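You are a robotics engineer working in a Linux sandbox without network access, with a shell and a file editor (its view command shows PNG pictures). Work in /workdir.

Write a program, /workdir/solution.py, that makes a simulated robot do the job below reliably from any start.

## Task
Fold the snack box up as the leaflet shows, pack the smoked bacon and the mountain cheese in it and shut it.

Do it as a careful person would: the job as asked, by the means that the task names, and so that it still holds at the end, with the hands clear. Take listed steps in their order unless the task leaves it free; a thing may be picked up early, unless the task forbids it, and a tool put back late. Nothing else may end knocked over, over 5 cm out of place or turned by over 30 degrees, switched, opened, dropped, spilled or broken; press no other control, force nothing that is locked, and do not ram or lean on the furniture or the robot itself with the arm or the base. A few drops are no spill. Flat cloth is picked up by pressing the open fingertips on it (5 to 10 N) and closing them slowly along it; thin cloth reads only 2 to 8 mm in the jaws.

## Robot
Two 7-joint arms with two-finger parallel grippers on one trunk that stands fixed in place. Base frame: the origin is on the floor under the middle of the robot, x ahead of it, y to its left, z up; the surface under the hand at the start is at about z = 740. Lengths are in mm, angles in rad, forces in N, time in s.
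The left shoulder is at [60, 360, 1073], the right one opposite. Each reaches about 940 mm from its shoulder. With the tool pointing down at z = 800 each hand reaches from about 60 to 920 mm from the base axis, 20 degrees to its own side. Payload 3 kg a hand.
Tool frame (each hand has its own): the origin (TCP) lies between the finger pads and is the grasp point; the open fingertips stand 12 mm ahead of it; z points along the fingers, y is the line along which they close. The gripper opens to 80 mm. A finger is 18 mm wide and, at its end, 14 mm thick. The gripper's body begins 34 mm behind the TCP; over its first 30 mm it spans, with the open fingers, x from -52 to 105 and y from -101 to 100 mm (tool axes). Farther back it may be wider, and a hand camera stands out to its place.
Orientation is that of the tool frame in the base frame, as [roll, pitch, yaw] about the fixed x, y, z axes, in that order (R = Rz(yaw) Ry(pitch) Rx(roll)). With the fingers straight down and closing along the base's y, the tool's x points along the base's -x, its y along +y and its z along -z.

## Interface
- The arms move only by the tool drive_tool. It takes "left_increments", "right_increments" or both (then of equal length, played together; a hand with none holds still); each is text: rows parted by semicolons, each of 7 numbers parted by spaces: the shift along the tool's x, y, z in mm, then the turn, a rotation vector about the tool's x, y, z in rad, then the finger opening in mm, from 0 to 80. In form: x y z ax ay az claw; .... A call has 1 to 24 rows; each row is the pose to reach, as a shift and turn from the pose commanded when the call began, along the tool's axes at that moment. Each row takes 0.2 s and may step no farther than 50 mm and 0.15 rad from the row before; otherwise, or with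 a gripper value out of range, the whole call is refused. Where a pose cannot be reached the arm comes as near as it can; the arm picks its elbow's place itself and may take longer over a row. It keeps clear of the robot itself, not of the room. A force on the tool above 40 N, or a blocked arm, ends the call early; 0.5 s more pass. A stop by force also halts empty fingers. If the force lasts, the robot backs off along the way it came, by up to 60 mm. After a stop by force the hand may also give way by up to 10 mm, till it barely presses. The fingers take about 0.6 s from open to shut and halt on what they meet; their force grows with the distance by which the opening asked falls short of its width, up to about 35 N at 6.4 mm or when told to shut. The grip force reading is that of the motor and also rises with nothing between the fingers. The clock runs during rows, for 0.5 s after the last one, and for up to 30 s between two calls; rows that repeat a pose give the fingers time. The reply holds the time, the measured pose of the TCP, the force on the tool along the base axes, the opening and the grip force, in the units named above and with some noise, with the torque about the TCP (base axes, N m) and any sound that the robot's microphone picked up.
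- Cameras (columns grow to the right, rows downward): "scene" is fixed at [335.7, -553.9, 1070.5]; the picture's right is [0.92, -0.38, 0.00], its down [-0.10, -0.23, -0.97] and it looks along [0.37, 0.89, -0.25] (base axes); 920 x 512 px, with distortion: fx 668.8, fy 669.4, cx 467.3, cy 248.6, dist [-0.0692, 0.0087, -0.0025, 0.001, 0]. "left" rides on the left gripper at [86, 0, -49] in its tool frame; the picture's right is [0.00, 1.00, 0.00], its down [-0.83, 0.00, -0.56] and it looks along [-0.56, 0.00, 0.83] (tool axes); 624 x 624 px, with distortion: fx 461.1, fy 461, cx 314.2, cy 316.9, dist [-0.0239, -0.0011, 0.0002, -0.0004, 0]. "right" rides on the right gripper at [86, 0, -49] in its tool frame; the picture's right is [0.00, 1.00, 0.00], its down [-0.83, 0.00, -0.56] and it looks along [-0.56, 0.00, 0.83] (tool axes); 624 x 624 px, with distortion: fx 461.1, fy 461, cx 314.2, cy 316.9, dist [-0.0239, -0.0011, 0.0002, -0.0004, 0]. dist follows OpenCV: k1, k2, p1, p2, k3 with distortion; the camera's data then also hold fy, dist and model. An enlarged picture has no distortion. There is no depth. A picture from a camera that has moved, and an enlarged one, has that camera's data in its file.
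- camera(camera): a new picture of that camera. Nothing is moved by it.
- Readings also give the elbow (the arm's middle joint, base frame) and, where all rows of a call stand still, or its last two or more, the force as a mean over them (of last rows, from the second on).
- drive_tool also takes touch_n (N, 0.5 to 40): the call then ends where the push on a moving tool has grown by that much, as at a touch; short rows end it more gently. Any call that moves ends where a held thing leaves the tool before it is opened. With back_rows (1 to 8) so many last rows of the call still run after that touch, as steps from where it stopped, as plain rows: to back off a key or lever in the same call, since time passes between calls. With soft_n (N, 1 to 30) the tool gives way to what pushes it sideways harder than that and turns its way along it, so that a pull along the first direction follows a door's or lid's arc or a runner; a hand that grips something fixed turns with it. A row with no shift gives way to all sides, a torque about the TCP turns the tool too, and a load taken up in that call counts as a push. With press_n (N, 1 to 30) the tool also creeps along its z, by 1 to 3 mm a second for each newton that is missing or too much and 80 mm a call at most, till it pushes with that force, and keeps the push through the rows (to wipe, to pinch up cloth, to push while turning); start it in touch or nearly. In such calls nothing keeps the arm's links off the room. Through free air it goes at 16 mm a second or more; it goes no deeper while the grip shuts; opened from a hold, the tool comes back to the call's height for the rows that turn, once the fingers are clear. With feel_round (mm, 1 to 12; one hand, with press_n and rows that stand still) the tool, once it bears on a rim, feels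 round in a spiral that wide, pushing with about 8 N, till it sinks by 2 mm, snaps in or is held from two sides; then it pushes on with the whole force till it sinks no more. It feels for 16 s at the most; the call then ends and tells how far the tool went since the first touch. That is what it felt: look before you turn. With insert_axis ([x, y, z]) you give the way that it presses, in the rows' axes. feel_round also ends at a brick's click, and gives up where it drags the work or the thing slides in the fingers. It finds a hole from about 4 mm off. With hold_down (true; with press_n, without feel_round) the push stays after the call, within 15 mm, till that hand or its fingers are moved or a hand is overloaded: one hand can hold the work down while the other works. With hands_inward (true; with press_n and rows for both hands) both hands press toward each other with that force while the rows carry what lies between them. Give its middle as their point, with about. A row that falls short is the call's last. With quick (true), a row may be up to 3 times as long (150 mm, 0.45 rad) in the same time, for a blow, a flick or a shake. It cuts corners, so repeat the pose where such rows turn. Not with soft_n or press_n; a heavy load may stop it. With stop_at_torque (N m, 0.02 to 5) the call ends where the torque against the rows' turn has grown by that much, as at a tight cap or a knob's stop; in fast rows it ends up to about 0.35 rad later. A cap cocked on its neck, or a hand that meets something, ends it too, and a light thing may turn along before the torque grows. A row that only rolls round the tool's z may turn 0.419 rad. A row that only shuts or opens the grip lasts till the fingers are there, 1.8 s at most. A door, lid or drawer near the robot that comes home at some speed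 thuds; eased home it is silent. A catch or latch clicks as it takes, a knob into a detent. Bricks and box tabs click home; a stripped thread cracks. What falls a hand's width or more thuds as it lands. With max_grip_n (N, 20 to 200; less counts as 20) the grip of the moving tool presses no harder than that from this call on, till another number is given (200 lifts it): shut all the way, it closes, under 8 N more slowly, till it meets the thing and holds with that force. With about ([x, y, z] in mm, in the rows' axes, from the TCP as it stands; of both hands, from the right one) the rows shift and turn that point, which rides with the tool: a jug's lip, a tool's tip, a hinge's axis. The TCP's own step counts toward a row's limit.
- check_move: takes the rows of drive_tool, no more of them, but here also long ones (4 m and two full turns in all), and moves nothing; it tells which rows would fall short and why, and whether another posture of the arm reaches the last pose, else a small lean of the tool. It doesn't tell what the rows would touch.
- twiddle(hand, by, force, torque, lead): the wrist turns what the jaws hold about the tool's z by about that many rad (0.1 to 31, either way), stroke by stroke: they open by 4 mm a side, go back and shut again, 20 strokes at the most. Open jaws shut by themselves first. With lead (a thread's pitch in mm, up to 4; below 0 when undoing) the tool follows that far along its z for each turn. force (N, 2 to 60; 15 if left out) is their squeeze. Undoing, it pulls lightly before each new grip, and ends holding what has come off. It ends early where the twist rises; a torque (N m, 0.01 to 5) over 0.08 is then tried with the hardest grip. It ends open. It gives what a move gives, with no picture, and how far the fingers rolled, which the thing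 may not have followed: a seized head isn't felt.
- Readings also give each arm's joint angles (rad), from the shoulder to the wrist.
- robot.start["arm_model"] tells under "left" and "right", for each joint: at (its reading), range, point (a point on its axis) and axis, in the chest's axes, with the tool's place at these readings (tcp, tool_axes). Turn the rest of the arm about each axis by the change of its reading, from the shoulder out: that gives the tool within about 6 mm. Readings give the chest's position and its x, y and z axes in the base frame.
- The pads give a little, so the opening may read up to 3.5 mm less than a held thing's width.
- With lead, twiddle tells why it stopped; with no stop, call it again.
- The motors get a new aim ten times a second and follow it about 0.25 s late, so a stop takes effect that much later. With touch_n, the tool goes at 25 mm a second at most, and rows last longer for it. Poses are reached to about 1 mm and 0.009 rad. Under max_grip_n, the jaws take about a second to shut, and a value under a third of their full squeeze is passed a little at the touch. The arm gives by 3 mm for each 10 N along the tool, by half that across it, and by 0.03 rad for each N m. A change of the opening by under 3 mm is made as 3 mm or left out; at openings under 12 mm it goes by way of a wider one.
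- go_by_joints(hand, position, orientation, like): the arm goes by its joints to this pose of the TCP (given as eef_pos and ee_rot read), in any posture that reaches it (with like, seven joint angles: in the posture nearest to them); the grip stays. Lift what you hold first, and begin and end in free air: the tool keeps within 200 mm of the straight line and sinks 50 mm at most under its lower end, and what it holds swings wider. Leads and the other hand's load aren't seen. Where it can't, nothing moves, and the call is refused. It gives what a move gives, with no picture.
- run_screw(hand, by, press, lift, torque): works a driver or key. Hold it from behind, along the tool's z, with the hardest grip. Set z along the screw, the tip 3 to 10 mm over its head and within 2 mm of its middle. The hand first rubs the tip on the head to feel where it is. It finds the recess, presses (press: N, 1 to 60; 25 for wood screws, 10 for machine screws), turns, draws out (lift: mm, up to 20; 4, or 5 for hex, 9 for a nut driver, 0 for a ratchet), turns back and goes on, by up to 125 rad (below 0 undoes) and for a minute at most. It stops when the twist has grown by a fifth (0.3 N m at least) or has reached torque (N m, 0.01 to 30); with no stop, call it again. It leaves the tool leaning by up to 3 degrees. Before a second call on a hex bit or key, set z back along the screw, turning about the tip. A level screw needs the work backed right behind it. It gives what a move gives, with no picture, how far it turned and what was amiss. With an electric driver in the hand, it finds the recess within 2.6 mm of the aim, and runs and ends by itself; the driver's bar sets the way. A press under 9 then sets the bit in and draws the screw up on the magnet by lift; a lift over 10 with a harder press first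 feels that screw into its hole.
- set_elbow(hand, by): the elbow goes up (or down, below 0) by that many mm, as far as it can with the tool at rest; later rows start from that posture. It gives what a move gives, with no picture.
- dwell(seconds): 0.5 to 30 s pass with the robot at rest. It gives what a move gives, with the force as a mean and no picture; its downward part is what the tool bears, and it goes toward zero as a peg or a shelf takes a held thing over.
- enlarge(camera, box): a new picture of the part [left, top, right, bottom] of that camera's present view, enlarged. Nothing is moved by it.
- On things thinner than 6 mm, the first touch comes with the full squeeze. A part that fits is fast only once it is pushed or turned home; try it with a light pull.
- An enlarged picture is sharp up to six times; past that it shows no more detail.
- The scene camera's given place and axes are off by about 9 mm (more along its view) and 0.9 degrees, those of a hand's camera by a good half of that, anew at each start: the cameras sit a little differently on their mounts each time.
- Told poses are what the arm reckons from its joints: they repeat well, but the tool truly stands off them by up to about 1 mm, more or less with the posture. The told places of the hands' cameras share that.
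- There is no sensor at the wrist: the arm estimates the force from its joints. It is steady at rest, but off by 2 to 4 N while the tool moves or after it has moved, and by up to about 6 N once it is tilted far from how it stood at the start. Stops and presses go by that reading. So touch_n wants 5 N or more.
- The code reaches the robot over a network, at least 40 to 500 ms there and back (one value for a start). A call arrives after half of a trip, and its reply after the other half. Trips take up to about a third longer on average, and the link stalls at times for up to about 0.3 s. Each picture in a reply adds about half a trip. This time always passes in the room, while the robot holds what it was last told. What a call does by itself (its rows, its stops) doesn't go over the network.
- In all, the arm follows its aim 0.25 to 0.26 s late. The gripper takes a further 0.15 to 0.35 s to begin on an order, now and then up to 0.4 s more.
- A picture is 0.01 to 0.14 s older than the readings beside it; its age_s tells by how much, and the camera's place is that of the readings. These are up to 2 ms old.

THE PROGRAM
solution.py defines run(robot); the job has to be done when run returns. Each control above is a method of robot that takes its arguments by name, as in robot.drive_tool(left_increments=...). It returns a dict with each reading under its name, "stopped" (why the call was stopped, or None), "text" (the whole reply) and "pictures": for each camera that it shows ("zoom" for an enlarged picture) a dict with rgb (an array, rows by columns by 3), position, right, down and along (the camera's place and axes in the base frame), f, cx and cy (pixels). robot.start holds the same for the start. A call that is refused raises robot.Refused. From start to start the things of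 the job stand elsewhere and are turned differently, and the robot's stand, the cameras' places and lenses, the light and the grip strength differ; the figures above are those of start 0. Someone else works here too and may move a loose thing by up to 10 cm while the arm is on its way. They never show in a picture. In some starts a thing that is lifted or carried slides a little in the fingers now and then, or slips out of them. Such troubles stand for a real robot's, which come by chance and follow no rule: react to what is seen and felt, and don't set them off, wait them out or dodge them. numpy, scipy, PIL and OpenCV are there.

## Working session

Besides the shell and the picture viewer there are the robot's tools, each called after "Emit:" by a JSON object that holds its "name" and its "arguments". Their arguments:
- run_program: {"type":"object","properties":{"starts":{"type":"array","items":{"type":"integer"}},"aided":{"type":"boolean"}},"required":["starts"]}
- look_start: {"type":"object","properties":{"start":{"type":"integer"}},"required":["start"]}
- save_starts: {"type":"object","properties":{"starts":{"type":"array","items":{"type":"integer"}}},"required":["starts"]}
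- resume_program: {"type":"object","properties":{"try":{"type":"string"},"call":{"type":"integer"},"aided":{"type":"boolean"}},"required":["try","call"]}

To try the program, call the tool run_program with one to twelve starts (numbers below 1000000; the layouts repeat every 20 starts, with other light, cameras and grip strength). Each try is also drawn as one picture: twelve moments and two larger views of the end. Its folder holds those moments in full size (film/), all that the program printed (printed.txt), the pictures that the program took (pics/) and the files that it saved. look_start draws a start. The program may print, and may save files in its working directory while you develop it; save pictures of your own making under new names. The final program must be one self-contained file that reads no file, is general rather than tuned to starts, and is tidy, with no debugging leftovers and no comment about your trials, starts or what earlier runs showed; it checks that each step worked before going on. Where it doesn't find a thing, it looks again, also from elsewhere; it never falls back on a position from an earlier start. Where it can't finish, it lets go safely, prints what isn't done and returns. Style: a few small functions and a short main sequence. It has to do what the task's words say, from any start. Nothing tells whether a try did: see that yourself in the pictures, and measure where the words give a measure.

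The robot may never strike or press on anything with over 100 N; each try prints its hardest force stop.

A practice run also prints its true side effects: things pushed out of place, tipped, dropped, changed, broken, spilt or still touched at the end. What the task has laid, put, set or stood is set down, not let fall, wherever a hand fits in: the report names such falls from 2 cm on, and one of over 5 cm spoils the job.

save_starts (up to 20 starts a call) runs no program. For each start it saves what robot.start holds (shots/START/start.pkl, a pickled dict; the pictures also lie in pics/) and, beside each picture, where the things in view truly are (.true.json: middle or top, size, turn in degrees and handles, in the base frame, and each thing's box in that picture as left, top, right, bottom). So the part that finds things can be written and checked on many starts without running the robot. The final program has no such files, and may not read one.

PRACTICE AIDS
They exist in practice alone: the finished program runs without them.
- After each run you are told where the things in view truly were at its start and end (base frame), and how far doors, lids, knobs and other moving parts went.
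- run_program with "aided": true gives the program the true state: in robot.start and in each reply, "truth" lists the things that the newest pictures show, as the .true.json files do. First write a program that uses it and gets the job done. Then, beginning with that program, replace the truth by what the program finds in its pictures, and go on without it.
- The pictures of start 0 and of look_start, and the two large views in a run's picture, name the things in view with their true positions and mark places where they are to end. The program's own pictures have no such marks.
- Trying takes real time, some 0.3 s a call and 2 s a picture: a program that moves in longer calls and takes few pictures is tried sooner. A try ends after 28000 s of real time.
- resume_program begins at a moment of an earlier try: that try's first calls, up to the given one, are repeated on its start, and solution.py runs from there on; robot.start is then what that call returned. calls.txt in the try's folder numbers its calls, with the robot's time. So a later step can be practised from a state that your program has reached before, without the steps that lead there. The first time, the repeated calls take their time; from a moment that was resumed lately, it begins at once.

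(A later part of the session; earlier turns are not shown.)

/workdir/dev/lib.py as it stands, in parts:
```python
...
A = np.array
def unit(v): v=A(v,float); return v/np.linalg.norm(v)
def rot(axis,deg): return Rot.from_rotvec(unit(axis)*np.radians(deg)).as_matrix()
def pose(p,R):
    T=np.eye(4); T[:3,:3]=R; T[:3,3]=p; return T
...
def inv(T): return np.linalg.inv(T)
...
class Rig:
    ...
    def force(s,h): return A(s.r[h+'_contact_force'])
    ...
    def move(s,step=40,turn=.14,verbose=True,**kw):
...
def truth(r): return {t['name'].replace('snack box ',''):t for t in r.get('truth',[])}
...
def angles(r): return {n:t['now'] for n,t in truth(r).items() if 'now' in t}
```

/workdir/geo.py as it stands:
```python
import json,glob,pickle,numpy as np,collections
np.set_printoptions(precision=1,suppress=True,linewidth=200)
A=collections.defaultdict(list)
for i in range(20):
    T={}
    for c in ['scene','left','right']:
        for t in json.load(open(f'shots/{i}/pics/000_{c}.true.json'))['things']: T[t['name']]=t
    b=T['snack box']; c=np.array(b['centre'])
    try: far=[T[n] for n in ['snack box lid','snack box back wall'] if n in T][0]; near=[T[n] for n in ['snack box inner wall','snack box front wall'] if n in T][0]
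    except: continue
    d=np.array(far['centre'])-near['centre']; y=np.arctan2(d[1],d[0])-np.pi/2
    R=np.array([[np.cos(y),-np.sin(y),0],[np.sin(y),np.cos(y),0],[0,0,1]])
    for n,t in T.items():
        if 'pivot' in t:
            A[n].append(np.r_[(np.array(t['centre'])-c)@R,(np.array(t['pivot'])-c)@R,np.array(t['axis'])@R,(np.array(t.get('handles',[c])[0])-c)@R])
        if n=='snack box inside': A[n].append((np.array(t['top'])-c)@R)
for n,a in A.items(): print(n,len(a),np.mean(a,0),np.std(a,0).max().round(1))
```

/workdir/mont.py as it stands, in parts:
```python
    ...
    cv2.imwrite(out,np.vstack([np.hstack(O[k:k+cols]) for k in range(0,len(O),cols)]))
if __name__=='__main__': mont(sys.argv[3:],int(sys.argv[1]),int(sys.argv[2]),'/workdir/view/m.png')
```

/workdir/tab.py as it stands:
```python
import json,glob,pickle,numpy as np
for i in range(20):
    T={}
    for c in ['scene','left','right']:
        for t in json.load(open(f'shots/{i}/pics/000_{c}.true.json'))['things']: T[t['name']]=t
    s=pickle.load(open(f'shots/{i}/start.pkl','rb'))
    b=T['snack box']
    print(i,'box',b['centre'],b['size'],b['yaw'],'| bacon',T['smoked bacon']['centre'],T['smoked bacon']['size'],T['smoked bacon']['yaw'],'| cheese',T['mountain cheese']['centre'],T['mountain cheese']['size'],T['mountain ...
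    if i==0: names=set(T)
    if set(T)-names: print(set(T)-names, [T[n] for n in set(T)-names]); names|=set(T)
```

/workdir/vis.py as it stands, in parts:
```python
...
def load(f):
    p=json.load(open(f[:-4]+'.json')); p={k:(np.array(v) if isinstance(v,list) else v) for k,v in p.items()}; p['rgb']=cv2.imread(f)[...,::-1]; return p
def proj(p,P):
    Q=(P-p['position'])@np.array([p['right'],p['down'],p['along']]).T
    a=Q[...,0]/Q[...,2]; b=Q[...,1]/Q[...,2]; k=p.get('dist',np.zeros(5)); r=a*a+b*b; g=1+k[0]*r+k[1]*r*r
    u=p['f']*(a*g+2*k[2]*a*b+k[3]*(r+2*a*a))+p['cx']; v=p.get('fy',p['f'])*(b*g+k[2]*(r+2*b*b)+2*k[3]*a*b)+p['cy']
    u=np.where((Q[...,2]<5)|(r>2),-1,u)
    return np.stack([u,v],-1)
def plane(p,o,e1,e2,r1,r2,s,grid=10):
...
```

View /workdir/view/leaf.png

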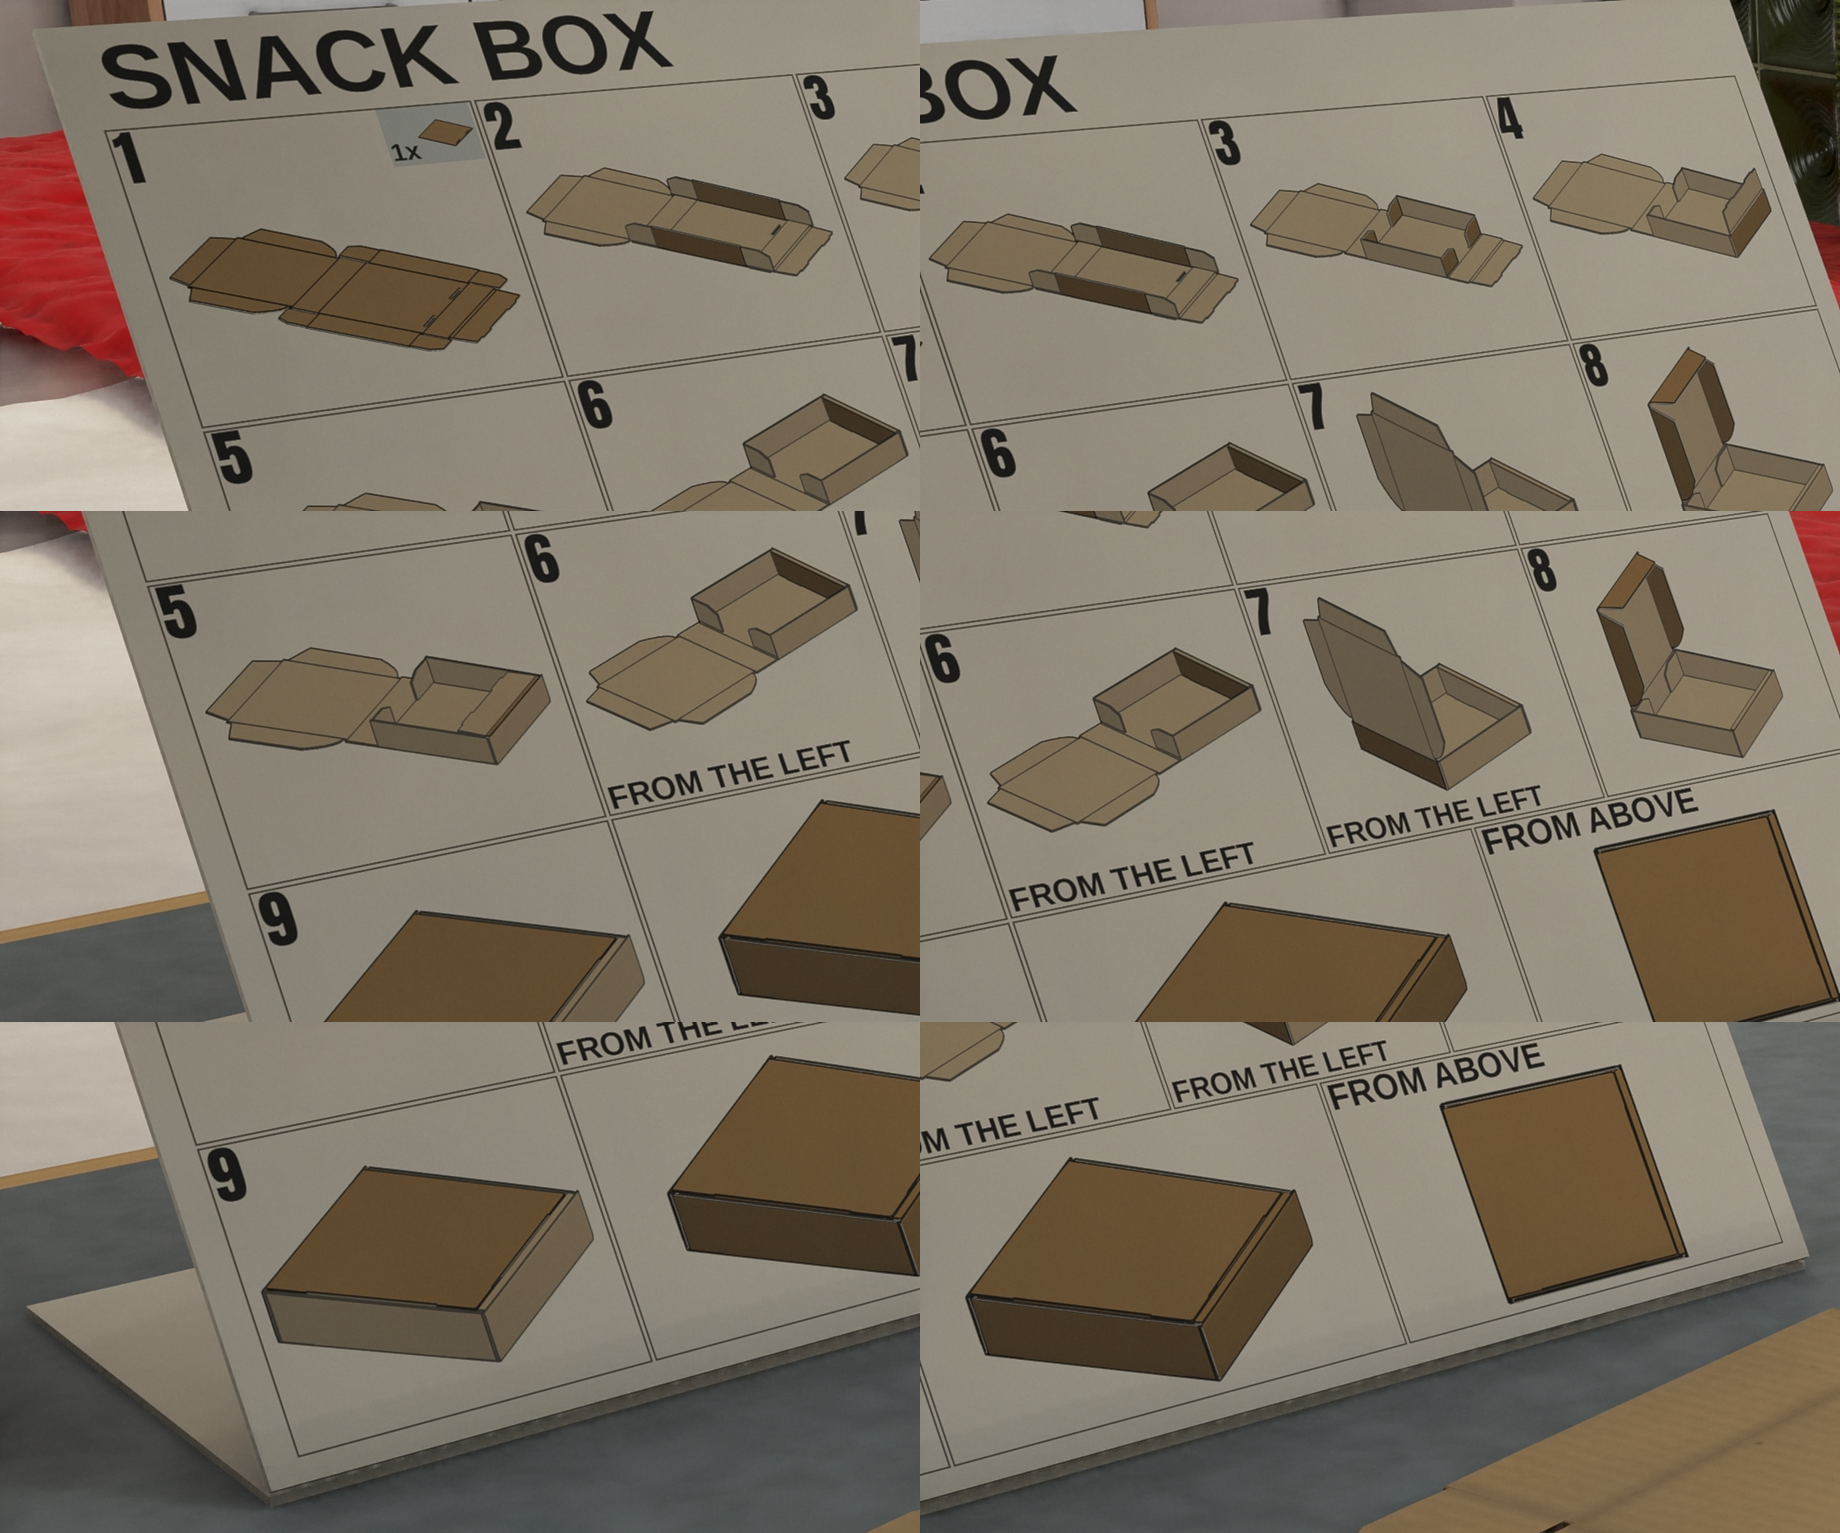

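View /workdir/view/tops.png

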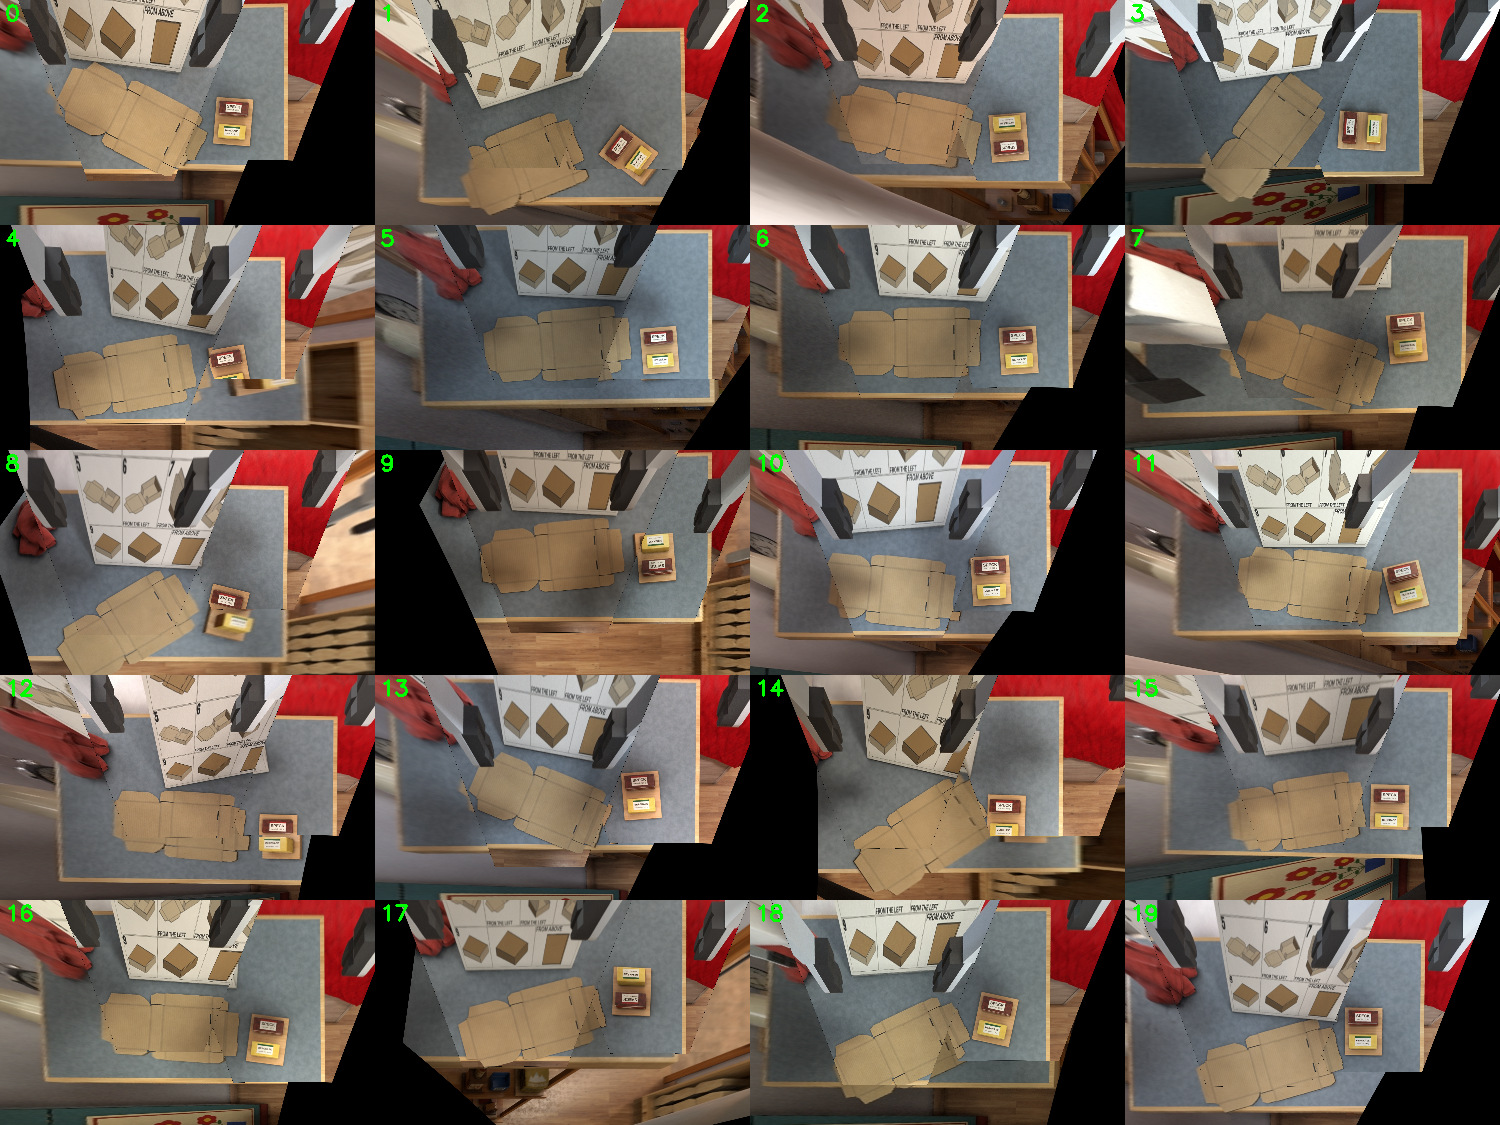

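```bash
cd /workdir && python3 tab.py | cut -c1-260; python3 geo.py; cat runs/012_start6/printed.txt | tail -40; ls runs/*/
```

```text
0 box [634.0, 247.0, 741.0] [183.0, 193.0, 3.0] -27.0 | bacon [712.0, -77.0, 757.0] [115.0, 50.0, 19.0] -94.0 | cheese [620.0, -70.0, 757.0] [105.0, 52.0, 19.0] -94.0 L [518.7, 329.8, 998.6] R [602.5, -109.3, 1065.8]
1 box [527.0, 232.0, 741.0] [183.0, 193.0, 3.0] 21.0 | bacon [569.0, -127.0, 757.0] [115.0, 50.0, 19.0] -37.0 | cheese [513.0, -200.0, 757.0] [105.0, 52.0, 19.0] -37.0 L [570.5, 284.0, 986.8] R [565.1, -158.0, 1075.6]
{'snack box right front ear', 'snack box right lid wing'} [{'name': 'snack box right front ear', 'centre': [679.0, 159.0, 741.0], 'handles': [[683.0, 136.0, 741.0]], 'moves': 'turns', 'axis': [-0.93, -0.36, 0.0], 'pivot': [669.0, 186.0, 741.0], 'now': -0.0, 's
2 box [618.0, 142.0, 741.0] [183.0, 193.0, 3.0] -12.0 | bacon [556.0, -183.0, 757.0] [115.0, 50.0, 19.0] 94.0 | cheese [648.0, -176.0, 757.0] [105.0, 52.0, 19.0] 94.0 L [586.7, 240.2, 991.9] R [517.9, -241.5, 1026.2]
3 box [662.0, 243.0, 741.0] [183.0, 193.0, 3.0] 53.0 | bacon [642.0, -59.0, 757.0] [115.0, 50.0, 19.0] -4.0 | cheese [637.0, -151.0, 757.0] [105.0, 52.0, 19.0] -4.0 L [567.5, 297.1, 1049.7] R [507.6, -162.4, 1066.0]
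{'snack box lid flap'} [{'name': 'snack box lid flap', 'centre': [385.0, 453.0, 741.0], 'handles': [[375.0, 460.0, 741.0]], 'moves': 'turns', 'axis': [0.61, 0.8, 0.0], 'pivot': [401.0, 441.0, 741.0], 'now': -0.0, 'shut_open': [90.0, 0.0]}]
4 box [559.0, 274.0, 741.0] [183.0, 193.0, 3.0] 10.0 | bacon [622.0, -63.0, 757.0] [115.0, 50.0, 19.0] -80.0 | cheese [532.0, -79.0, 757.0] [105.0, 52.0, 19.0] -80.0 L [449.2, 311.0, 1038.0] R [626.8, -161.5, 974.7]
5 box [683.0, 46.0, 741.0] [183.0, 193.0, 3.0] 5.0 | bacon [694.0, -275.0, 757.0] [115.0, 50.0, 19.0] -86.0 | cheese [602.0, -282.0, 757.0] [105.0, 52.0, 19.0] -86.0 L [590.9, 171.1, 1041.6] R [625.2, -313.7, 1080.8]
6 box [680.0, 127.0, 741.0] [183.0, 193.0, 3.0] 0.0 | bacon [702.0, -226.0, 757.0] [115.0, 50.0, 19.0] -87.0 | cheese [610.0, -231.0, 757.0] [105.0, 52.0, 19.0] -87.0 L [546.3, 226.6, 1016.8] R [592.5, -236.5, 1047.0]
7 box [584.0, 38.0, 741.0] [183.0, 193.0, 3.0] -19.0 | bacon [741.0, -258.0, 757.0] [115.0, 50.0, 19.0] -84.0 | cheese [650.0, -268.0, 757.0] [105.0, 52.0, 19.0] -84.0 L [551.0, 187.2, 998.7] R [517.0, -278.9, 1010.8]
8 box [484.0, 273.0, 741.0] [183.0, 193.0, 3.0] 31.0 | bacon [544.0, -63.0, 757.0] [115.0, 50.0, 19.0] -103.0 | cheese [454.0, -42.0, 757.0] [105.0, 52.0, 19.0] -103.0 L [503.1, 350.3, 1020.4] R [603.7, -157.4, 988.0]
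{'leaflet'} [{'name': 'leaflet', 'centre': [784.0, 251.0, 873.0], 'size': [420.0, 193.0, 265.0], 'yaw': -93.0, 'tilt': 0, 'foot_top_z': [740.0, 1005.0], 'box': [512, 281, 635, 486]}]
9 box [728.0, 54.0, 741.0] [183.0, 193.0, 3.0] 5.0 | bacon [674.0, -275.0, 757.0] [115.0, 50.0, 19.0] 95.0 | cheese [765.0, -267.0, 757.0] [105.0, 52.0, 19.0] 95.0 L [512.4, 118.2, 1035.3] R [547.1, -259.0, 977.4]
10 box [586.0, 232.0, 741.0] [183.0, 193.0, 3.0] -6.0 | bacon [675.0, -107.0, 757.0] [115.0, 50.0, 19.0] -87.0 | cheese [583.0, -112.0, 757.0] [105.0, 52.0, 19.0] -87.0 L [491.3, 257.9, 1001.8] R [596.5, -119.4, 981.9]
11 box [611.0, 36.0, 741.0] [183.0, 193.0, 3.0] -7.0 | bacon [656.0, -256.0, 757.0] [115.0, 50.0, 19.0] -76.0 | cheese [567.0, -278.0, 757.0] [105.0, 52.0, 19.0] -76.0 L [541.9, 140.6, 1031.7] R [461.5, -291.0, 1010.5]
12 box [546.0, 71.0, 741.0] [183.0, 193.0, 3.0] -4.0 | bacon [553.0, -264.0, 757.0] [115.0, 50.0, 19.0] -91.0 | cheese [461.0, -263.0, 757.0] [105.0, 52.0, 19.0] -91.0 L [592.7, 142.5, 1051.8] R [601.6, -300.0, 1046.9]
13 box [621.0, 120.0, 741.0] [183.0, 193.0, 3.0] -22.0 | bacon [715.0, -209.0, 757.0] [115.0, 50.0, 19.0] -85.0 | cheese [623.0, -217.0, 757.0] [105.0, 52.0, 19.0] -85.0 L [474.9, 195.0, 1009.1] R [569.4, -288.5, 1055.3]
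14 box [550.0, 113.0, 741.0] [183.0, 193.0, 3.0] 33.0 | bacon [617.0, -175.0, 757.0] [115.0, 50.0, 19.0] -92.0 | cheese [525.0, -173.0, 757.0] [105.0, 52.0, 19.0] -92.0 L [548.6, 298.7, 985.4] R [599.3, -324.2, 1078.3]
15 box [609.0, 96.0, 741.0] [183.0, 193.0, 3.0] 9.0 | bacon [670.0, -207.0, 757.0] [115.0, 50.0, 19.0] -91.0 | cheese [578.0, -205.0, 757.0] [105.0, 52.0, 19.0] -91.0 L [539.1, 148.9, 976.2] R [634.5, -223.6, 1075.0]
16 box [634.0, 102.0, 741.0] [183.0, 193.0, 3.0] -4.0 | bacon [644.0, -223.0, 757.0] [115.0, 50.0, 19.0] -98.0 | cheese [553.0, -210.0, 757.0] [105.0, 52.0, 19.0] -98.0 L [635.4, 211.1, 999.6] R [513.1, -276.5, 1044.4]
17 box [679.0, 139.0, 741.0] [183.0, 193.0, 3.0] 15.0 | bacon [737.0, -176.0, 757.0] [115.0, 50.0, 19.0] 88.0 | cheese [829.0, -179.0, 757.0] [105.0, 52.0, 19.0] 88.0 L [577.4, 295.0, 1063.0] R [628.6, -244.1, 972.9]
18 box [583.0, 186.0, 741.0] [183.0, 193.0, 3.0] 25.0 | bacon [709.0, -139.0, 757.0] [115.0, 50.0, 19.0] -102.0 | cheese [619.0, -119.0, 757.0] [105.0, 52.0, 19.0] -102.0 L [502.3, 313.4, 991.8] R [599.7, -180.7, 1051.6]
19 box [507.0, 193.0, 741.0] [183.0, 193.0, 3.0] 16.0 | bacon [673.0, -101.0, 757.0] [115.0, 50.0, 19.0] -90.0 | cheese [581.0, -102.0, 757.0] [105.0, 52.0, 19.0] -90.0 L [496.8, 321.0, 1058.2] R [554.2, -145.7, 1026.9]
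snack box inside 19 [0.  1.7 2. ] 0.5
snack box left side 17 [-115.8   -0.1    0.   -91.5    0.     0.    -0.     1.     0.     0.     0.     0. ] 0.5
snack box left back ear 19 [-115.5  120.1    0.  -116.4   93.1    0.     1.     0.     0.  -105.9  140.7    0. ] 0.5
snack box left front ear 13 [-115.7 -122.4    0.  -116.4  -93.2    0.    -1.    -0.     0.  -105.7 -145.2    0. ] 0.6
snack box back wall 19 [ -0.1 120.8   0.   -0.   96.5   0.    1.    0.    0.    0.    0.    0. ] 0.5
snack box front wall 18 [  -0.1 -120.7    0.    -0.1  -96.6    0.    -1.    -0.     0.     0.     0.     0. ] 0.5
snack box left lid wing 16 [-105.9  239.4    0.   -87.1  236.4    0.    -0.     1.     0.  -119.2  250.3    0. ] 0.6
snack box wall top 14 [  -0.  -148.2    0.    -0.1 -144.6    0.    -1.    -0.     0.     0.     0.     0. ] 0.4
snack box inner wall 14 [  -0.  -175.1    0.     0.1 -151.5    0.    -1.    -0.     0.     0.1 -190.6    0. ] 0.5
snack box lid 18 [ -0.1 236.3   0.   -0.1 144.5   0.    1.    0.    0.    0.    0.    0. ] 0.5
snack box right side 16 [115.6   0.    0.   91.4   0.    0.    0.   -1.    0.    0.    0.    0. ] 0.5
snack box right back ear 19 [115.3 120.1   0.  116.1  93.1   0.    1.    0.    0.  111.2 140.9   0. ] 0.5
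snack box right front ear 6 [ 115.6 -122.4    0.   116.2  -93.2    0.    -1.    -0.     0.   111.3 -145.1    0. ] 0.5
snack box right lid wing 12 [105.7 239.5   0.   86.8 236.5   0.    0.   -1.    0.  118.8 250.5   0. ] 0.5
snack box lid flap 5 [ -0.3 347.3   0.   -0.2 327.5   0.    1.   -0.    0.   -0.3 359.6   0. ] 0.7
dragged {} [640.0, 126.0, 742.0] -1.0 [ 1.3 -1.4 -1.9] 80.1 0.1 cmd 80.0 [-0.2  0.3  0.2] [-0.2  0.1  0.3]
  down {} [640.0, 126.0, 741.0] -1.0 [-3.7  2.  15.3] 80.1 0.0 cmd 80.0 [-0.1  0.2  6.7] [-0.1  0.1  0.2]
  pinched {} [643.0, 125.0, 741.0] -1.0 [-1.6  1.2 12.7] 69.5 1.6 cmd 69.1 [ 0.4 -0.8  6.6] [-0.1 -0.2  0.3]
  .. {'left side': 0.9} [644.0, 125.0, 741.0] -1.0 [-2.6 -0.2 10.7] 68.9 0.0 cmd 68.7 [ 1.4 -1.1  6.5] [-0.1 -1.2  0. ]
  .. {'left side': 0.9} [644.0, 125.0, 741.0] -1.0 [-4.5  0.5 12. ] 68.5 0.0 cmd 67.8 [ 1.1 -1.1  5.7] [-0.1 -0.8  0.1]
  .. {'left side': 0.9} [643.0, 125.0, 741.0] -1.0 [-1.  -1.1 10.5] 64.9 0.0 cmd 66.3 [ 1.1 -1.2  5.1] [-0.3 -1.4  0.1]
  .. {'left side': 0.9} [643.0, 125.0, 741.0] -1.0 [-3.   2.5 10.7] 64.4 0.0 cmd 64.2 [ 0.5 -1.2  5.4] [-0.1 -0.9  0.1]
  .. {'left side': 0.9} [643.0, 125.0, 741.0] -1.0 [-1.  -0.6  9.4] 60.9 0.1 cmd 61.5 [ 0.  -1.4  5.3] [-0.1 -0.9  0.1]
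  .. {'left side': 0.9} [642.0, 125.0, 741.0] -1.0 [-3.5 -1.2 10.3] 56.4 0.0 cmd 58.3 [ 0.1 -1.   5.1] [-0.1 -0.4 -0. ]
  .. {'left side': 0.9} [643.0, 125.0, 741.0] -1.0 [-4.8 -1.1 11.8] 56.3 0.0 cmd 56.4 [-0.8 -1.3  5.3] [-0.1 -0.5 -0. ]
 bent to 62 (beta 32 d 40) {'left side': 0.9} [643.0, 125.0, 741.0] -1.0 [-4.8 -1.1 11.8] 56.3 0.0 cmd 56.4 [-0.8 -1.3  5.3] [-0.1 -0.5 -0. ]
free {'left side': 0.9} [646.0, 125.0, 742.0] -1.0 [ 1.1 -1.1 -2.2] 80.1 0.0 cmd 80.0 [-0.5  0.3 -0. ] [0.1 0.1 0.2]
  down {'left side': 0.9} [647.0, 125.0, 741.0] -1.0 [-5.4  2.8 11.2] 79.7 0.0 cmd 80.0 [0.2 0.  6.5] [-0.1 -0.1  0.1]
  pinched {'left side': 0.9} [645.0, 125.0, 741.0] -1.0 [3.2 0.5 9.8] 69.2 2.3 cmd 69.1 [ 2.1 -0.2  6.3] [-0.2  0.1  0.1]
  .. {'right side': 1.0, 'left side': 0.9} [645.0, 125.0, 741.0] -1.0 [ 2.7  0.3 10. ] 68.3 0.0 cmd 68.7 [ 1.6 -0.2  7.1] [-0.1  0.4  0.1]
  .. {'right side': 1.0, 'left side': 0.9} [644.0, 125.0, 741.0] -1.0 [5.  0.9 7.5] 68.2 0.0 cmd 67.8 [1.2 0.  6.2] [-0.4  0.7  0.2]
  .. {'right side': 1.0, 'left side': 0.9} [645.0, 125.0, 741.0] -1.0 [3.8 0.1 8.2] 64.8 0.1 cmd 66.3 [ 1.2 -0.2  6.2] [0.  0.6 0.2]
  .. {'right side': 1.0, 'left side': 0.9} [644.0, 125.0, 741.0] -1.0 [4.1 0.  6.9] 64.4 0.2 cmd 64.2 [ 1.4 -0.5  6.4] [-0.1  0.2  0.2]
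  .. {'right side': 1.0, 'left side': 0.9} [644.0, 125.0, 741.0] -1.0 [ 1.5 -0.7  9.3] 61.0 0.1 cmd 61.5 [ 1.  -0.7  5.9] [-0.1  0.3  0.1]
  .. {'right side': 1.0, 'left side': 0.9} [645.0, 125.0, 741.0] -1.0 [ 4.8 -1.9  9.4] 57.1 0.1 cmd 58.3 [ 1.  -0.5  6. ] [-0.3 -0.1  0.1]
  .. {'right side': 1.0, 'left side': 0.9} [644.0, 125.0, 741.0] -1.0 [ 5.8 -0.7  8.3] 57.1 0.1 cmd 56.4 [ 1.4 -0.5  6.3] [-0.4  0.   0.1]
 bent to 62 (beta 32 d 40) {'right side': 1.0, 'left side': 0.9} [644.0, 125.0, 741.0] -1.0 [ 5.8 -0.7  8.3] 57.1 0.1 cmd 56.4 [ 1.4 -0.5  6.3] [-0.4  0.   0.1]
free {'right side': 1.0, 'left side': 0.9} [640.0, 125.0, 742.0] -1.0 [ 0.8 -1.7 -0.8] 79.7 0.1 cmd 80.0 [ 0.  -0.1 -0.1] [-0.2 -0.1 -0.1]
runs/002_start17/:
calls.txt
film
film.png
pics
printed.txt
solution.py

runs/003_start6/:
calls.txt
film
film.png
pics
printed.txt
solution.py

runs/004_start6/:
calls.txt
film
film.png
pics
printed.txt
solution.py

runs/005_start6/:
calls.txt
film
film.png
pics
printed.txt
solution.py

runs/006_start6/:
calls.txt
film
film.png
pics
printed.txt
solution.py

runs/007_start6/:
calls.txt
film
film.png
pics
printed.txt
solution.py

runs/008_start6/:
calls.txt
film
film.png
pics
printed.txt
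solution.py

runs/009_start6/:
calls.txt
film
film.png
pics
printed.txt
solution.py

runs/010_start6/:
calls.txt
film
film.png
pics
printed.txt
solution.py

runs/011_start6/:
calls.txt
film
film.png
pics
printed.txt
solution.py

runs/012_start6/:
calls.txt
film
film.png
pics
printed.txt
solution.py

runs/013_start6/:
calls.txt
film
film.png
pics
printed.txt
solution.py
```

```bash
cd /workdir && cat > lay.py <<'E'
import json,numpy as np,cv2
from vis import *
out={}
ims=[]
for i in range(20):
    T={}
    for c in ['scene','left','right']:
        for t in json.load(open(f'shots/{i}/pics/000_{c}.true.json'))['things']: T[t['name']]=t
    p=load(f'shots/{i}/pics/000_scene.png')
    im=plane(p,[0,0,740],[0,-1,0],[-1,0,0],(-900,500),(-1150,-150),4,grid=0)
    b=T['snack box']; bd=T.get('picnic board'); lf=T.get('leaflet')
    print(i,b['centre'][:2],b['yaw'],bd and (bd['centre'][:2],bd['yaw']),lf and (lf['centre'],lf['yaw']), sorted(n for n in T if not n.startswith('snack')), np.round(p['position']))
    for x in range(300,600,50): cv2.line(im,(0,(1150-x)//4),(im.shape[1],(1150-x)//4),(0,255,0) if x%100==0 else (0,120,0),1)
    cv2.putText(im,str(i),(4,16),0,.6,(0,255,0),2); ims.append(im)
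cv2.imwrite('view/m.png',np.vstack([np.hstack(ims[k:k+5]) for k in range(0,20,5)]))
E
python3 lay.py; python3 -c "
import pickle;s=pickle.load(open('/workdir/shots/6/start.pkl','rb'));print(s.keys());print(s['arm_model'])"
```

```text
0 [634.0, 247.0] -27.0 ([666.0, -73.0], -94.0) None ['mountain cheese', 'picnic board', 'smoked bacon'] [ 336. -554. 1070.]
1 [527.0, 232.0] 21.0 ([541.0, -163.0], -37.0) None ['mountain cheese', 'picnic board', 'smoked bacon'] [ 110. -682. 1052.]
2 [618.0, 142.0] -12.0 ([602.0, -180.0], 94.0) None ['mountain cheese', 'picnic board', 'smoked bacon'] [ -70. -870. 1112.]
3 [662.0, 243.0] 53.0 ([639.0, -105.0], -4.0) None ['mountain cheese', 'picnic board', 'smoked bacon'] [ 545. -733. 1071.]
4 [559.0, 274.0] 10.0 ([577.0, -71.0], -80.0) None ['mountain cheese', 'picnic board', 'smoked bacon'] [ 497. 1127. 1046.]
5 [683.0, 46.0] 5.0 ([648.0, -279.0], -86.0) None ['mountain cheese', 'picnic board', 'smoked bacon'] [  29. -955. 1274.]
6 [680.0, 127.0] 0.0 ([656.0, -228.0], -87.0) None ['mountain cheese', 'picnic board', 'smoked bacon'] [ 241. -630. 1207.]
7 [584.0, 38.0] -19.0 ([695.0, -263.0], -84.0) None ['mountain cheese', 'picnic board', 'smoked bacon'] [ 379. -719. 1239.]
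8 [484.0, 273.0] 31.0 ([499.0, -52.0], -103.0) ([784.0, 251.0, 873.0], -93.0) ['leaflet', 'mountain cheese', 'picnic board', 'smoked bacon'] [ 216. 1066. 1246.]
9 [728.0, 54.0] 5.0 ([719.0, -271.0], 95.0) None ['mountain cheese', 'picnic board', 'smoked bacon'] [ 350.  776. 1245.]
10 [586.0, 232.0] -6.0 ([629.0, -110.0], -87.0) None ['mountain cheese', 'picnic board', 'smoked bacon'] [ 145. -506. 1154.]
11 [611.0, 36.0] -7.0 ([611.0, -267.0], -76.0) None ['mountain cheese', 'picnic board', 'smoked bacon'] [   18. -1023.  1121.]
12 [546.0, 71.0] -4.0 ([507.0, -264.0], -91.0) ([832.0, 0.0, 873.0], -80.0) ['leaflet', 'mountain cheese', 'picnic board', 'smoked bacon'] [ 313. -813. 1076.]
13 [621.0, 120.0] -22.0 ([669.0, -213.0], -85.0) None ['mountain cheese', 'picnic board', 'smoked bacon'] [ 268. -671. 1092.]
14 [550.0, 113.0] 33.0 ([571.0, -174.0], -92.0) ([869.0, 158.0, 873.0], -102.0) ['leaflet', 'mountain cheese', 'picnic board', 'smoked bacon'] [ 524.  990. 1081.]
15 [609.0, 96.0] 9.0 ([624.0, -206.0], -91.0) None ['mountain cheese', 'picnic board', 'smoked bacon'] [ 590. -771. 1047.]
16 [634.0, 102.0] -4.0 ([598.0, -217.0], -98.0) ([918.0, 111.0, 873.0], -94.0) ['leaflet', 'mountain cheese', 'picnic board', 'smoked bacon'] [ 340. -719. 1073.]
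17 [679.0, 139.0] 15.0 ([783.0, -177.0], 88.0) None ['mountain cheese', 'picnic board', 'smoked bacon'] [  30.  738. 1100.]
18 [583.0, 186.0] 25.0 ([664.0, -129.0], -102.0) None ['mountain cheese', 'picnic board', 'smoked bacon'] [ 293. -982. 1334.]
19 [507.0, 193.0] 16.0 ([627.0, -101.0], -90.0) None ['mountain cheese', 'picnic board', 'smoked bacon'] [ 150. -556. 1237.]
dict_keys(['stopped', 'text', 't', 'left_eef_pos', 'left_ee_rot', 'left_contact_force', 'left_torque', 'left_grip_width', 'left_grip_force', 'left_joint angles', 'left_elbow', 'right_eef_pos', 'right_ee_rot', 'right_contact_force', 'right_torque', 'right_grip_width', 'right_grip_force', 'right_joint angles', 'right_elbow', 'chest position', 'chest axes', 'pictures', 'arm_model'])
{'left': {'at': [0.13806, -0.0651, 0.12863, 2.29441, 0.011, 0.91089, 0.25953], 'range': [[-2.86234, 2.86234], [-1.72788, 1.72788], [-2.86234, 2.86234], [0.10472, 3.03687], [-2.86234, 2.86234], [-0.57596, 3.12414], [-3.64774, 2.07694]], 'point': [[60.0, 360.0, 0.0], [60.0, 360.0, 0.0], [39.6, 362.8, 315.3], [119.0, 341.1, 320.7], [461.0, 249.3, 150.8], [461.0, 249.3, 150.8], [546.2, 226.6, 43.9]], 'axis': [[0.0, 0.0, -1.0], [0.1376, 0.9905, 0.0], [0.0645, -0.009, -0.9979], [0.2632, 0.9647, 0.0083], [-0.7641, 0.2032, 0.6122], [0.2567, 0.9665, -0.0004], [-0.0009, 0.0006, 1.0]], 'slides': [False, False, False, False, False, False, False], 'tcp': [546.3, 226.6, -56.1], 'tool_axes': [[-1.0, 0.0, -0.0009], [0.0, 1.0, -0.0006], [0.0009, -0.0006, -1.0]]}, 'right': {'at': [0.1501, 0.02129, 0.07854, 2.10679, -0.00262, 1.01386, 0.23056], 'range': [[-2.86234, 2.86234], [-1.72788, 1.72788], [-2.86234, 2.86234], [0.10472, 3.03687], [-2.86234, 2.86234], [-0.57596, 3.12414], [-3.64774, 2.07694]], 'point': [[60.0, -360.0, 0.0], [60.0, -360.0, 0.0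], [66.7, -359.0, 315.9], [147.0, -340.3, 314.2], [506.9, -256.3, 181.1], [506.9, -256.3, 181.1], [592.5, -236.3, 74.1]], 'axis': [[0.0, 0.0, 1.0], [-0.1495, 0.9888, 0.0], [0.0211, 0.0032, 0.9998], [-0.2267, 0.974, 0.0017], [0.8264, 0.1932, -0.5289], [-0.228, 0.9737, -0.0005], [-0.0002, -0.0005, -1.0]], 'slides': [False, False, False, False, False, False, False], 'tcp': [592.5, -236.4, -25.9], 'tool_axes': [[-1.0, 0.0006, 0.0002], [0.0006, 1.0, -0.0005], [-0.0002, -0.0005, -1.0]]}}
```

View /workdir/view/m.png

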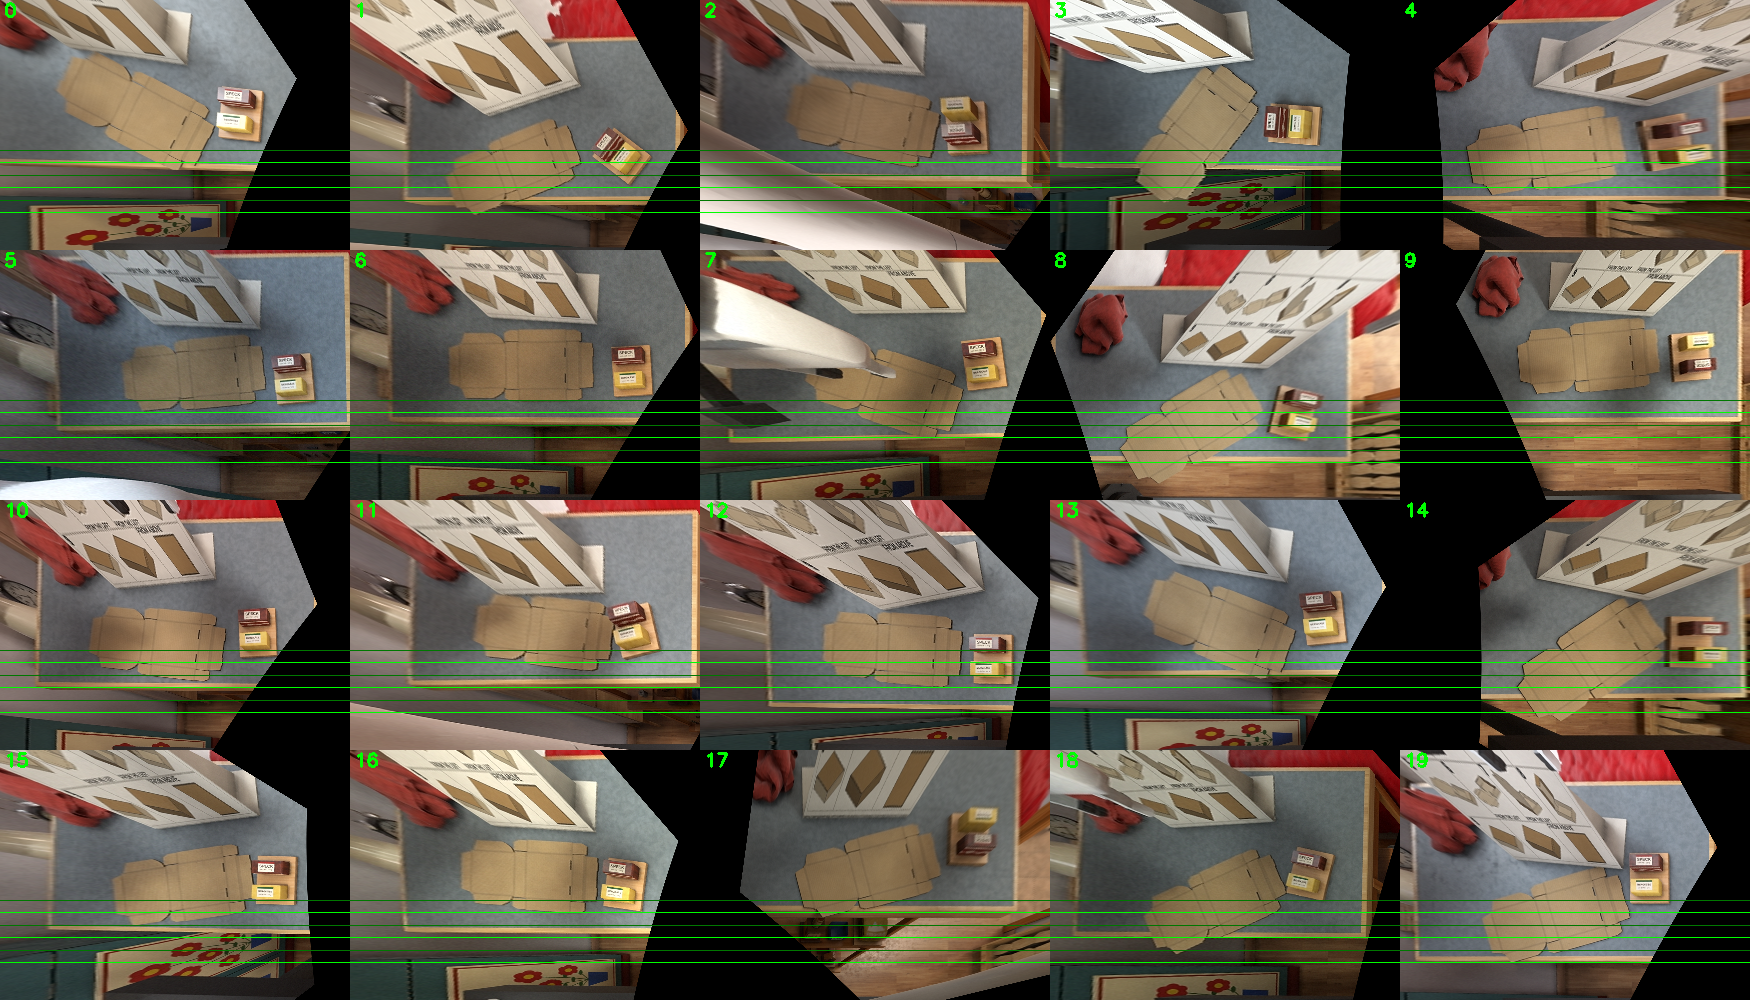

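```bash
cd /workdir
cat > dev/lib2.py <<'E'
def box_from_truth(T):
    b=T['snack box']; yaw=b['yaw']
    P=[];Q=[]
    for n,q in (('left side',(-91.5,0)),('right side',(91.5,0)),('front wall',(0,-96.5)),('back wall',(0,96.5))):
        if n in T: P.append(T[n]['pivot'][:2]); Q.append(q)
    P.append(b['centre'][:2]); Q.append((0,0))
    if 'lid' in T and abs(T['back wall']['now'] if 'back wall' in T else 9)<5: P.append(T['lid']['pivot'][:2]); Q.append((0,144.5))
    if 'lid' in T and abs(T['lid']['now'])<5 and abs(T['back wall']['now'] if 'back wall' in T else 9)<5: P.append(T['lid']['centre'][:2]); Q.append((0,236.3))
    P=A(P,float);Q=A(Q,float)
    if len(P)>=3:
        p=P-P.mean(0);q=Q-Q.mean(0); y=np.degrees(np.arctan2((q[:,0]*p[:,1]-q[:,1]*p[:,0]).sum(),(p*q).sum()))
        yaw=np.clip(y,yaw-.5,yaw+.5)
    R=rot([0,0,1],yaw); c=(P-Q@R[:2,:2].T).mean(0)
    return pose([c[0],c[1],740],R)
DOWN=A([0,0,-1.])
def hand(x,lean=0,toward=None):
    """x: where the camera side points (2d); the wrist leans by lean degrees toward `toward`"""
    x=unit([x[0],x[1],0]); R=np.c_[x,np.cross(DOWN,x),DOWN]
    if lean: R=rot(np.cross([0,0,1],[toward[0],toward[1],0]),lean)@R
    return R
def corners(w): return A([[x,y,12] for x in (-9,9) for y in (-w/2-14,w/2+14)])
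def low(p,R,w=0):
    """pose with the tip's middle over p[:2] and its lowest corner at height p[2]"""
    c=corners(w)@R.T; return pose(A([p[0],p[1],p[2]])-A([c[:,0].mean(),c[:,1].mean(),c[:,2].min()]),R)
def lead(p,R,d,w=0):
    """pose whose tip edge that leads along d is at p"""
    c=corners(w)@R.T; k=np.argsort(-(c@A([d[0],d[1],0])))[:2]; return pose(A(p,float)-c[k].mean(0),R)
class X:
    def __init__(s,robot):
        s.robot=robot; s.g=Rig(robot); s.T={}; s.B=None; s.st('start')
    def st(s,tag,pic=None):
        g=s.g
        if pic: g.r=s.robot.camera(camera=pic)
        T=truth(g.r)
        if 'snack box' in T: s.B=box_from_truth(T)
        s.T.update(T)
        b=T.get('snack box',{})
        print('%5.0f'%g.r['t'],tag,{k:round(v) for k,v in angles(g.r).items() if abs(v)>1.5},s.B[:2,3] if s.B is not None else '',b.get('yaw'),'tilt',b.get('tilt'),g.force('left'),g.force('right'))
    def ang(s,n): return s.T[n]['now']
    def go(s,verbose=False,**kw):
        for h in ('left','right'):
            if h in kw: kw[h]=[(None if w[0] is None else s.B@w[0],w[1]) if isinstance(w,tuple) else None if w is None else s.B@w for w in kw[h]]
        ok=s.g.move(verbose=verbose,**kw)
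        if not ok: print('   STOP',s.g.r['stopped'])
        return ok
    def now(s,h): return inv(s.B)@s.g.cmd[h]
    def up(s,h,dz):
        T=s.now(h).copy(); T[2,3]+=dz; return T
def shifted(T,d):
    T=T.copy(); T[:3,3]+=d; return T
E
cat > dev/e5.py <<'E'
def crease(x,h,hinge,out,depth,R,name,top=143,w=0,lift=True,pre=16):
    hinge=A([*hinge,0.]); out=A([*out,0.]); Z=A([0,0,1.])
    P=lambda r,z: lead(hinge+out*r+Z*z,R,-out,w)
    if lift:
        x.go(**{h:[(P(depth+12,70),w),P(depth+12,12)]})
        x.go(**{h:[P(depth+7,-.3)]},step=4)
        x.go(**{h:[P(depth-pre,-.3)]},step=6); x.st('pushed')
        x.go(**{h:[P(depth*np.cos(t)-pre+t*3,depth*np.sin(t)-.3) for t in np.radians(np.arange(5,66,5))]},step=6); x.st('65')
        x.go(**{h:[P(depth+8,25)]},step=8); x.st('free')
    a0=x.ang(name)
    def Q(a):
        t=np.radians(a)
        if a<=90: return P(depth*np.cos(t)+1.5*np.sin(t),max(2,depth*np.sin(t)-8))
        return P((depth-8)*np.cos(t)+1.5*np.sin(t),1.5+(depth-9)*np.sin(t)-1.5*np.cos(t))
    x.go(**{h:[Q(a) for a in np.arange(a0-15,top+1,6)]+[Q(top),None]},step=10); x.st('top')
    x.go(**{h:[Q(a) for a in np.arange(top,top-70,-10)]+[shifted(Q(top-70),[0,0,40])]},step=20); x.st('rest')
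def run(robot):
    x=X(robot)
    RH=hand([0,1],35,[0,-1]); RL=hand([-1,0])
    H=lambda u,v,z: low([u,v,z],RH,70)
    B0=x.B.copy(); G=pose([600,115,740],np.eye(3))
    x.go(right=[(H(0,0,120),70),H(0,0,15)],left=[(low([-100,250,150],RL),0)])
    x.go(right=[H(0,0,-3)],step=4); x.st('press')
    x.go(right=[inv(B0)@G@H(0,0,-3)],step=10); x.st('dragged')
    x.go(right=[x.up('right',25)],step=10); x.st('up')
    x.go(right=[H(25,-30,15)])
    x.go(right=[H(25,-30,-7)],step=4); x.st('hold')
    crease(x,'left',(-91.5,10),(-1,0),47.5,hand([-1,0]),'left side',w=30)
    x.go(left=[x.up('left',100)],right=[x.up('right',70)]); x.st('side1','scene')
E
cat dev/lib.py dev/lib2.py dev/e5.py > solution.py
```

```text
(no output)
```

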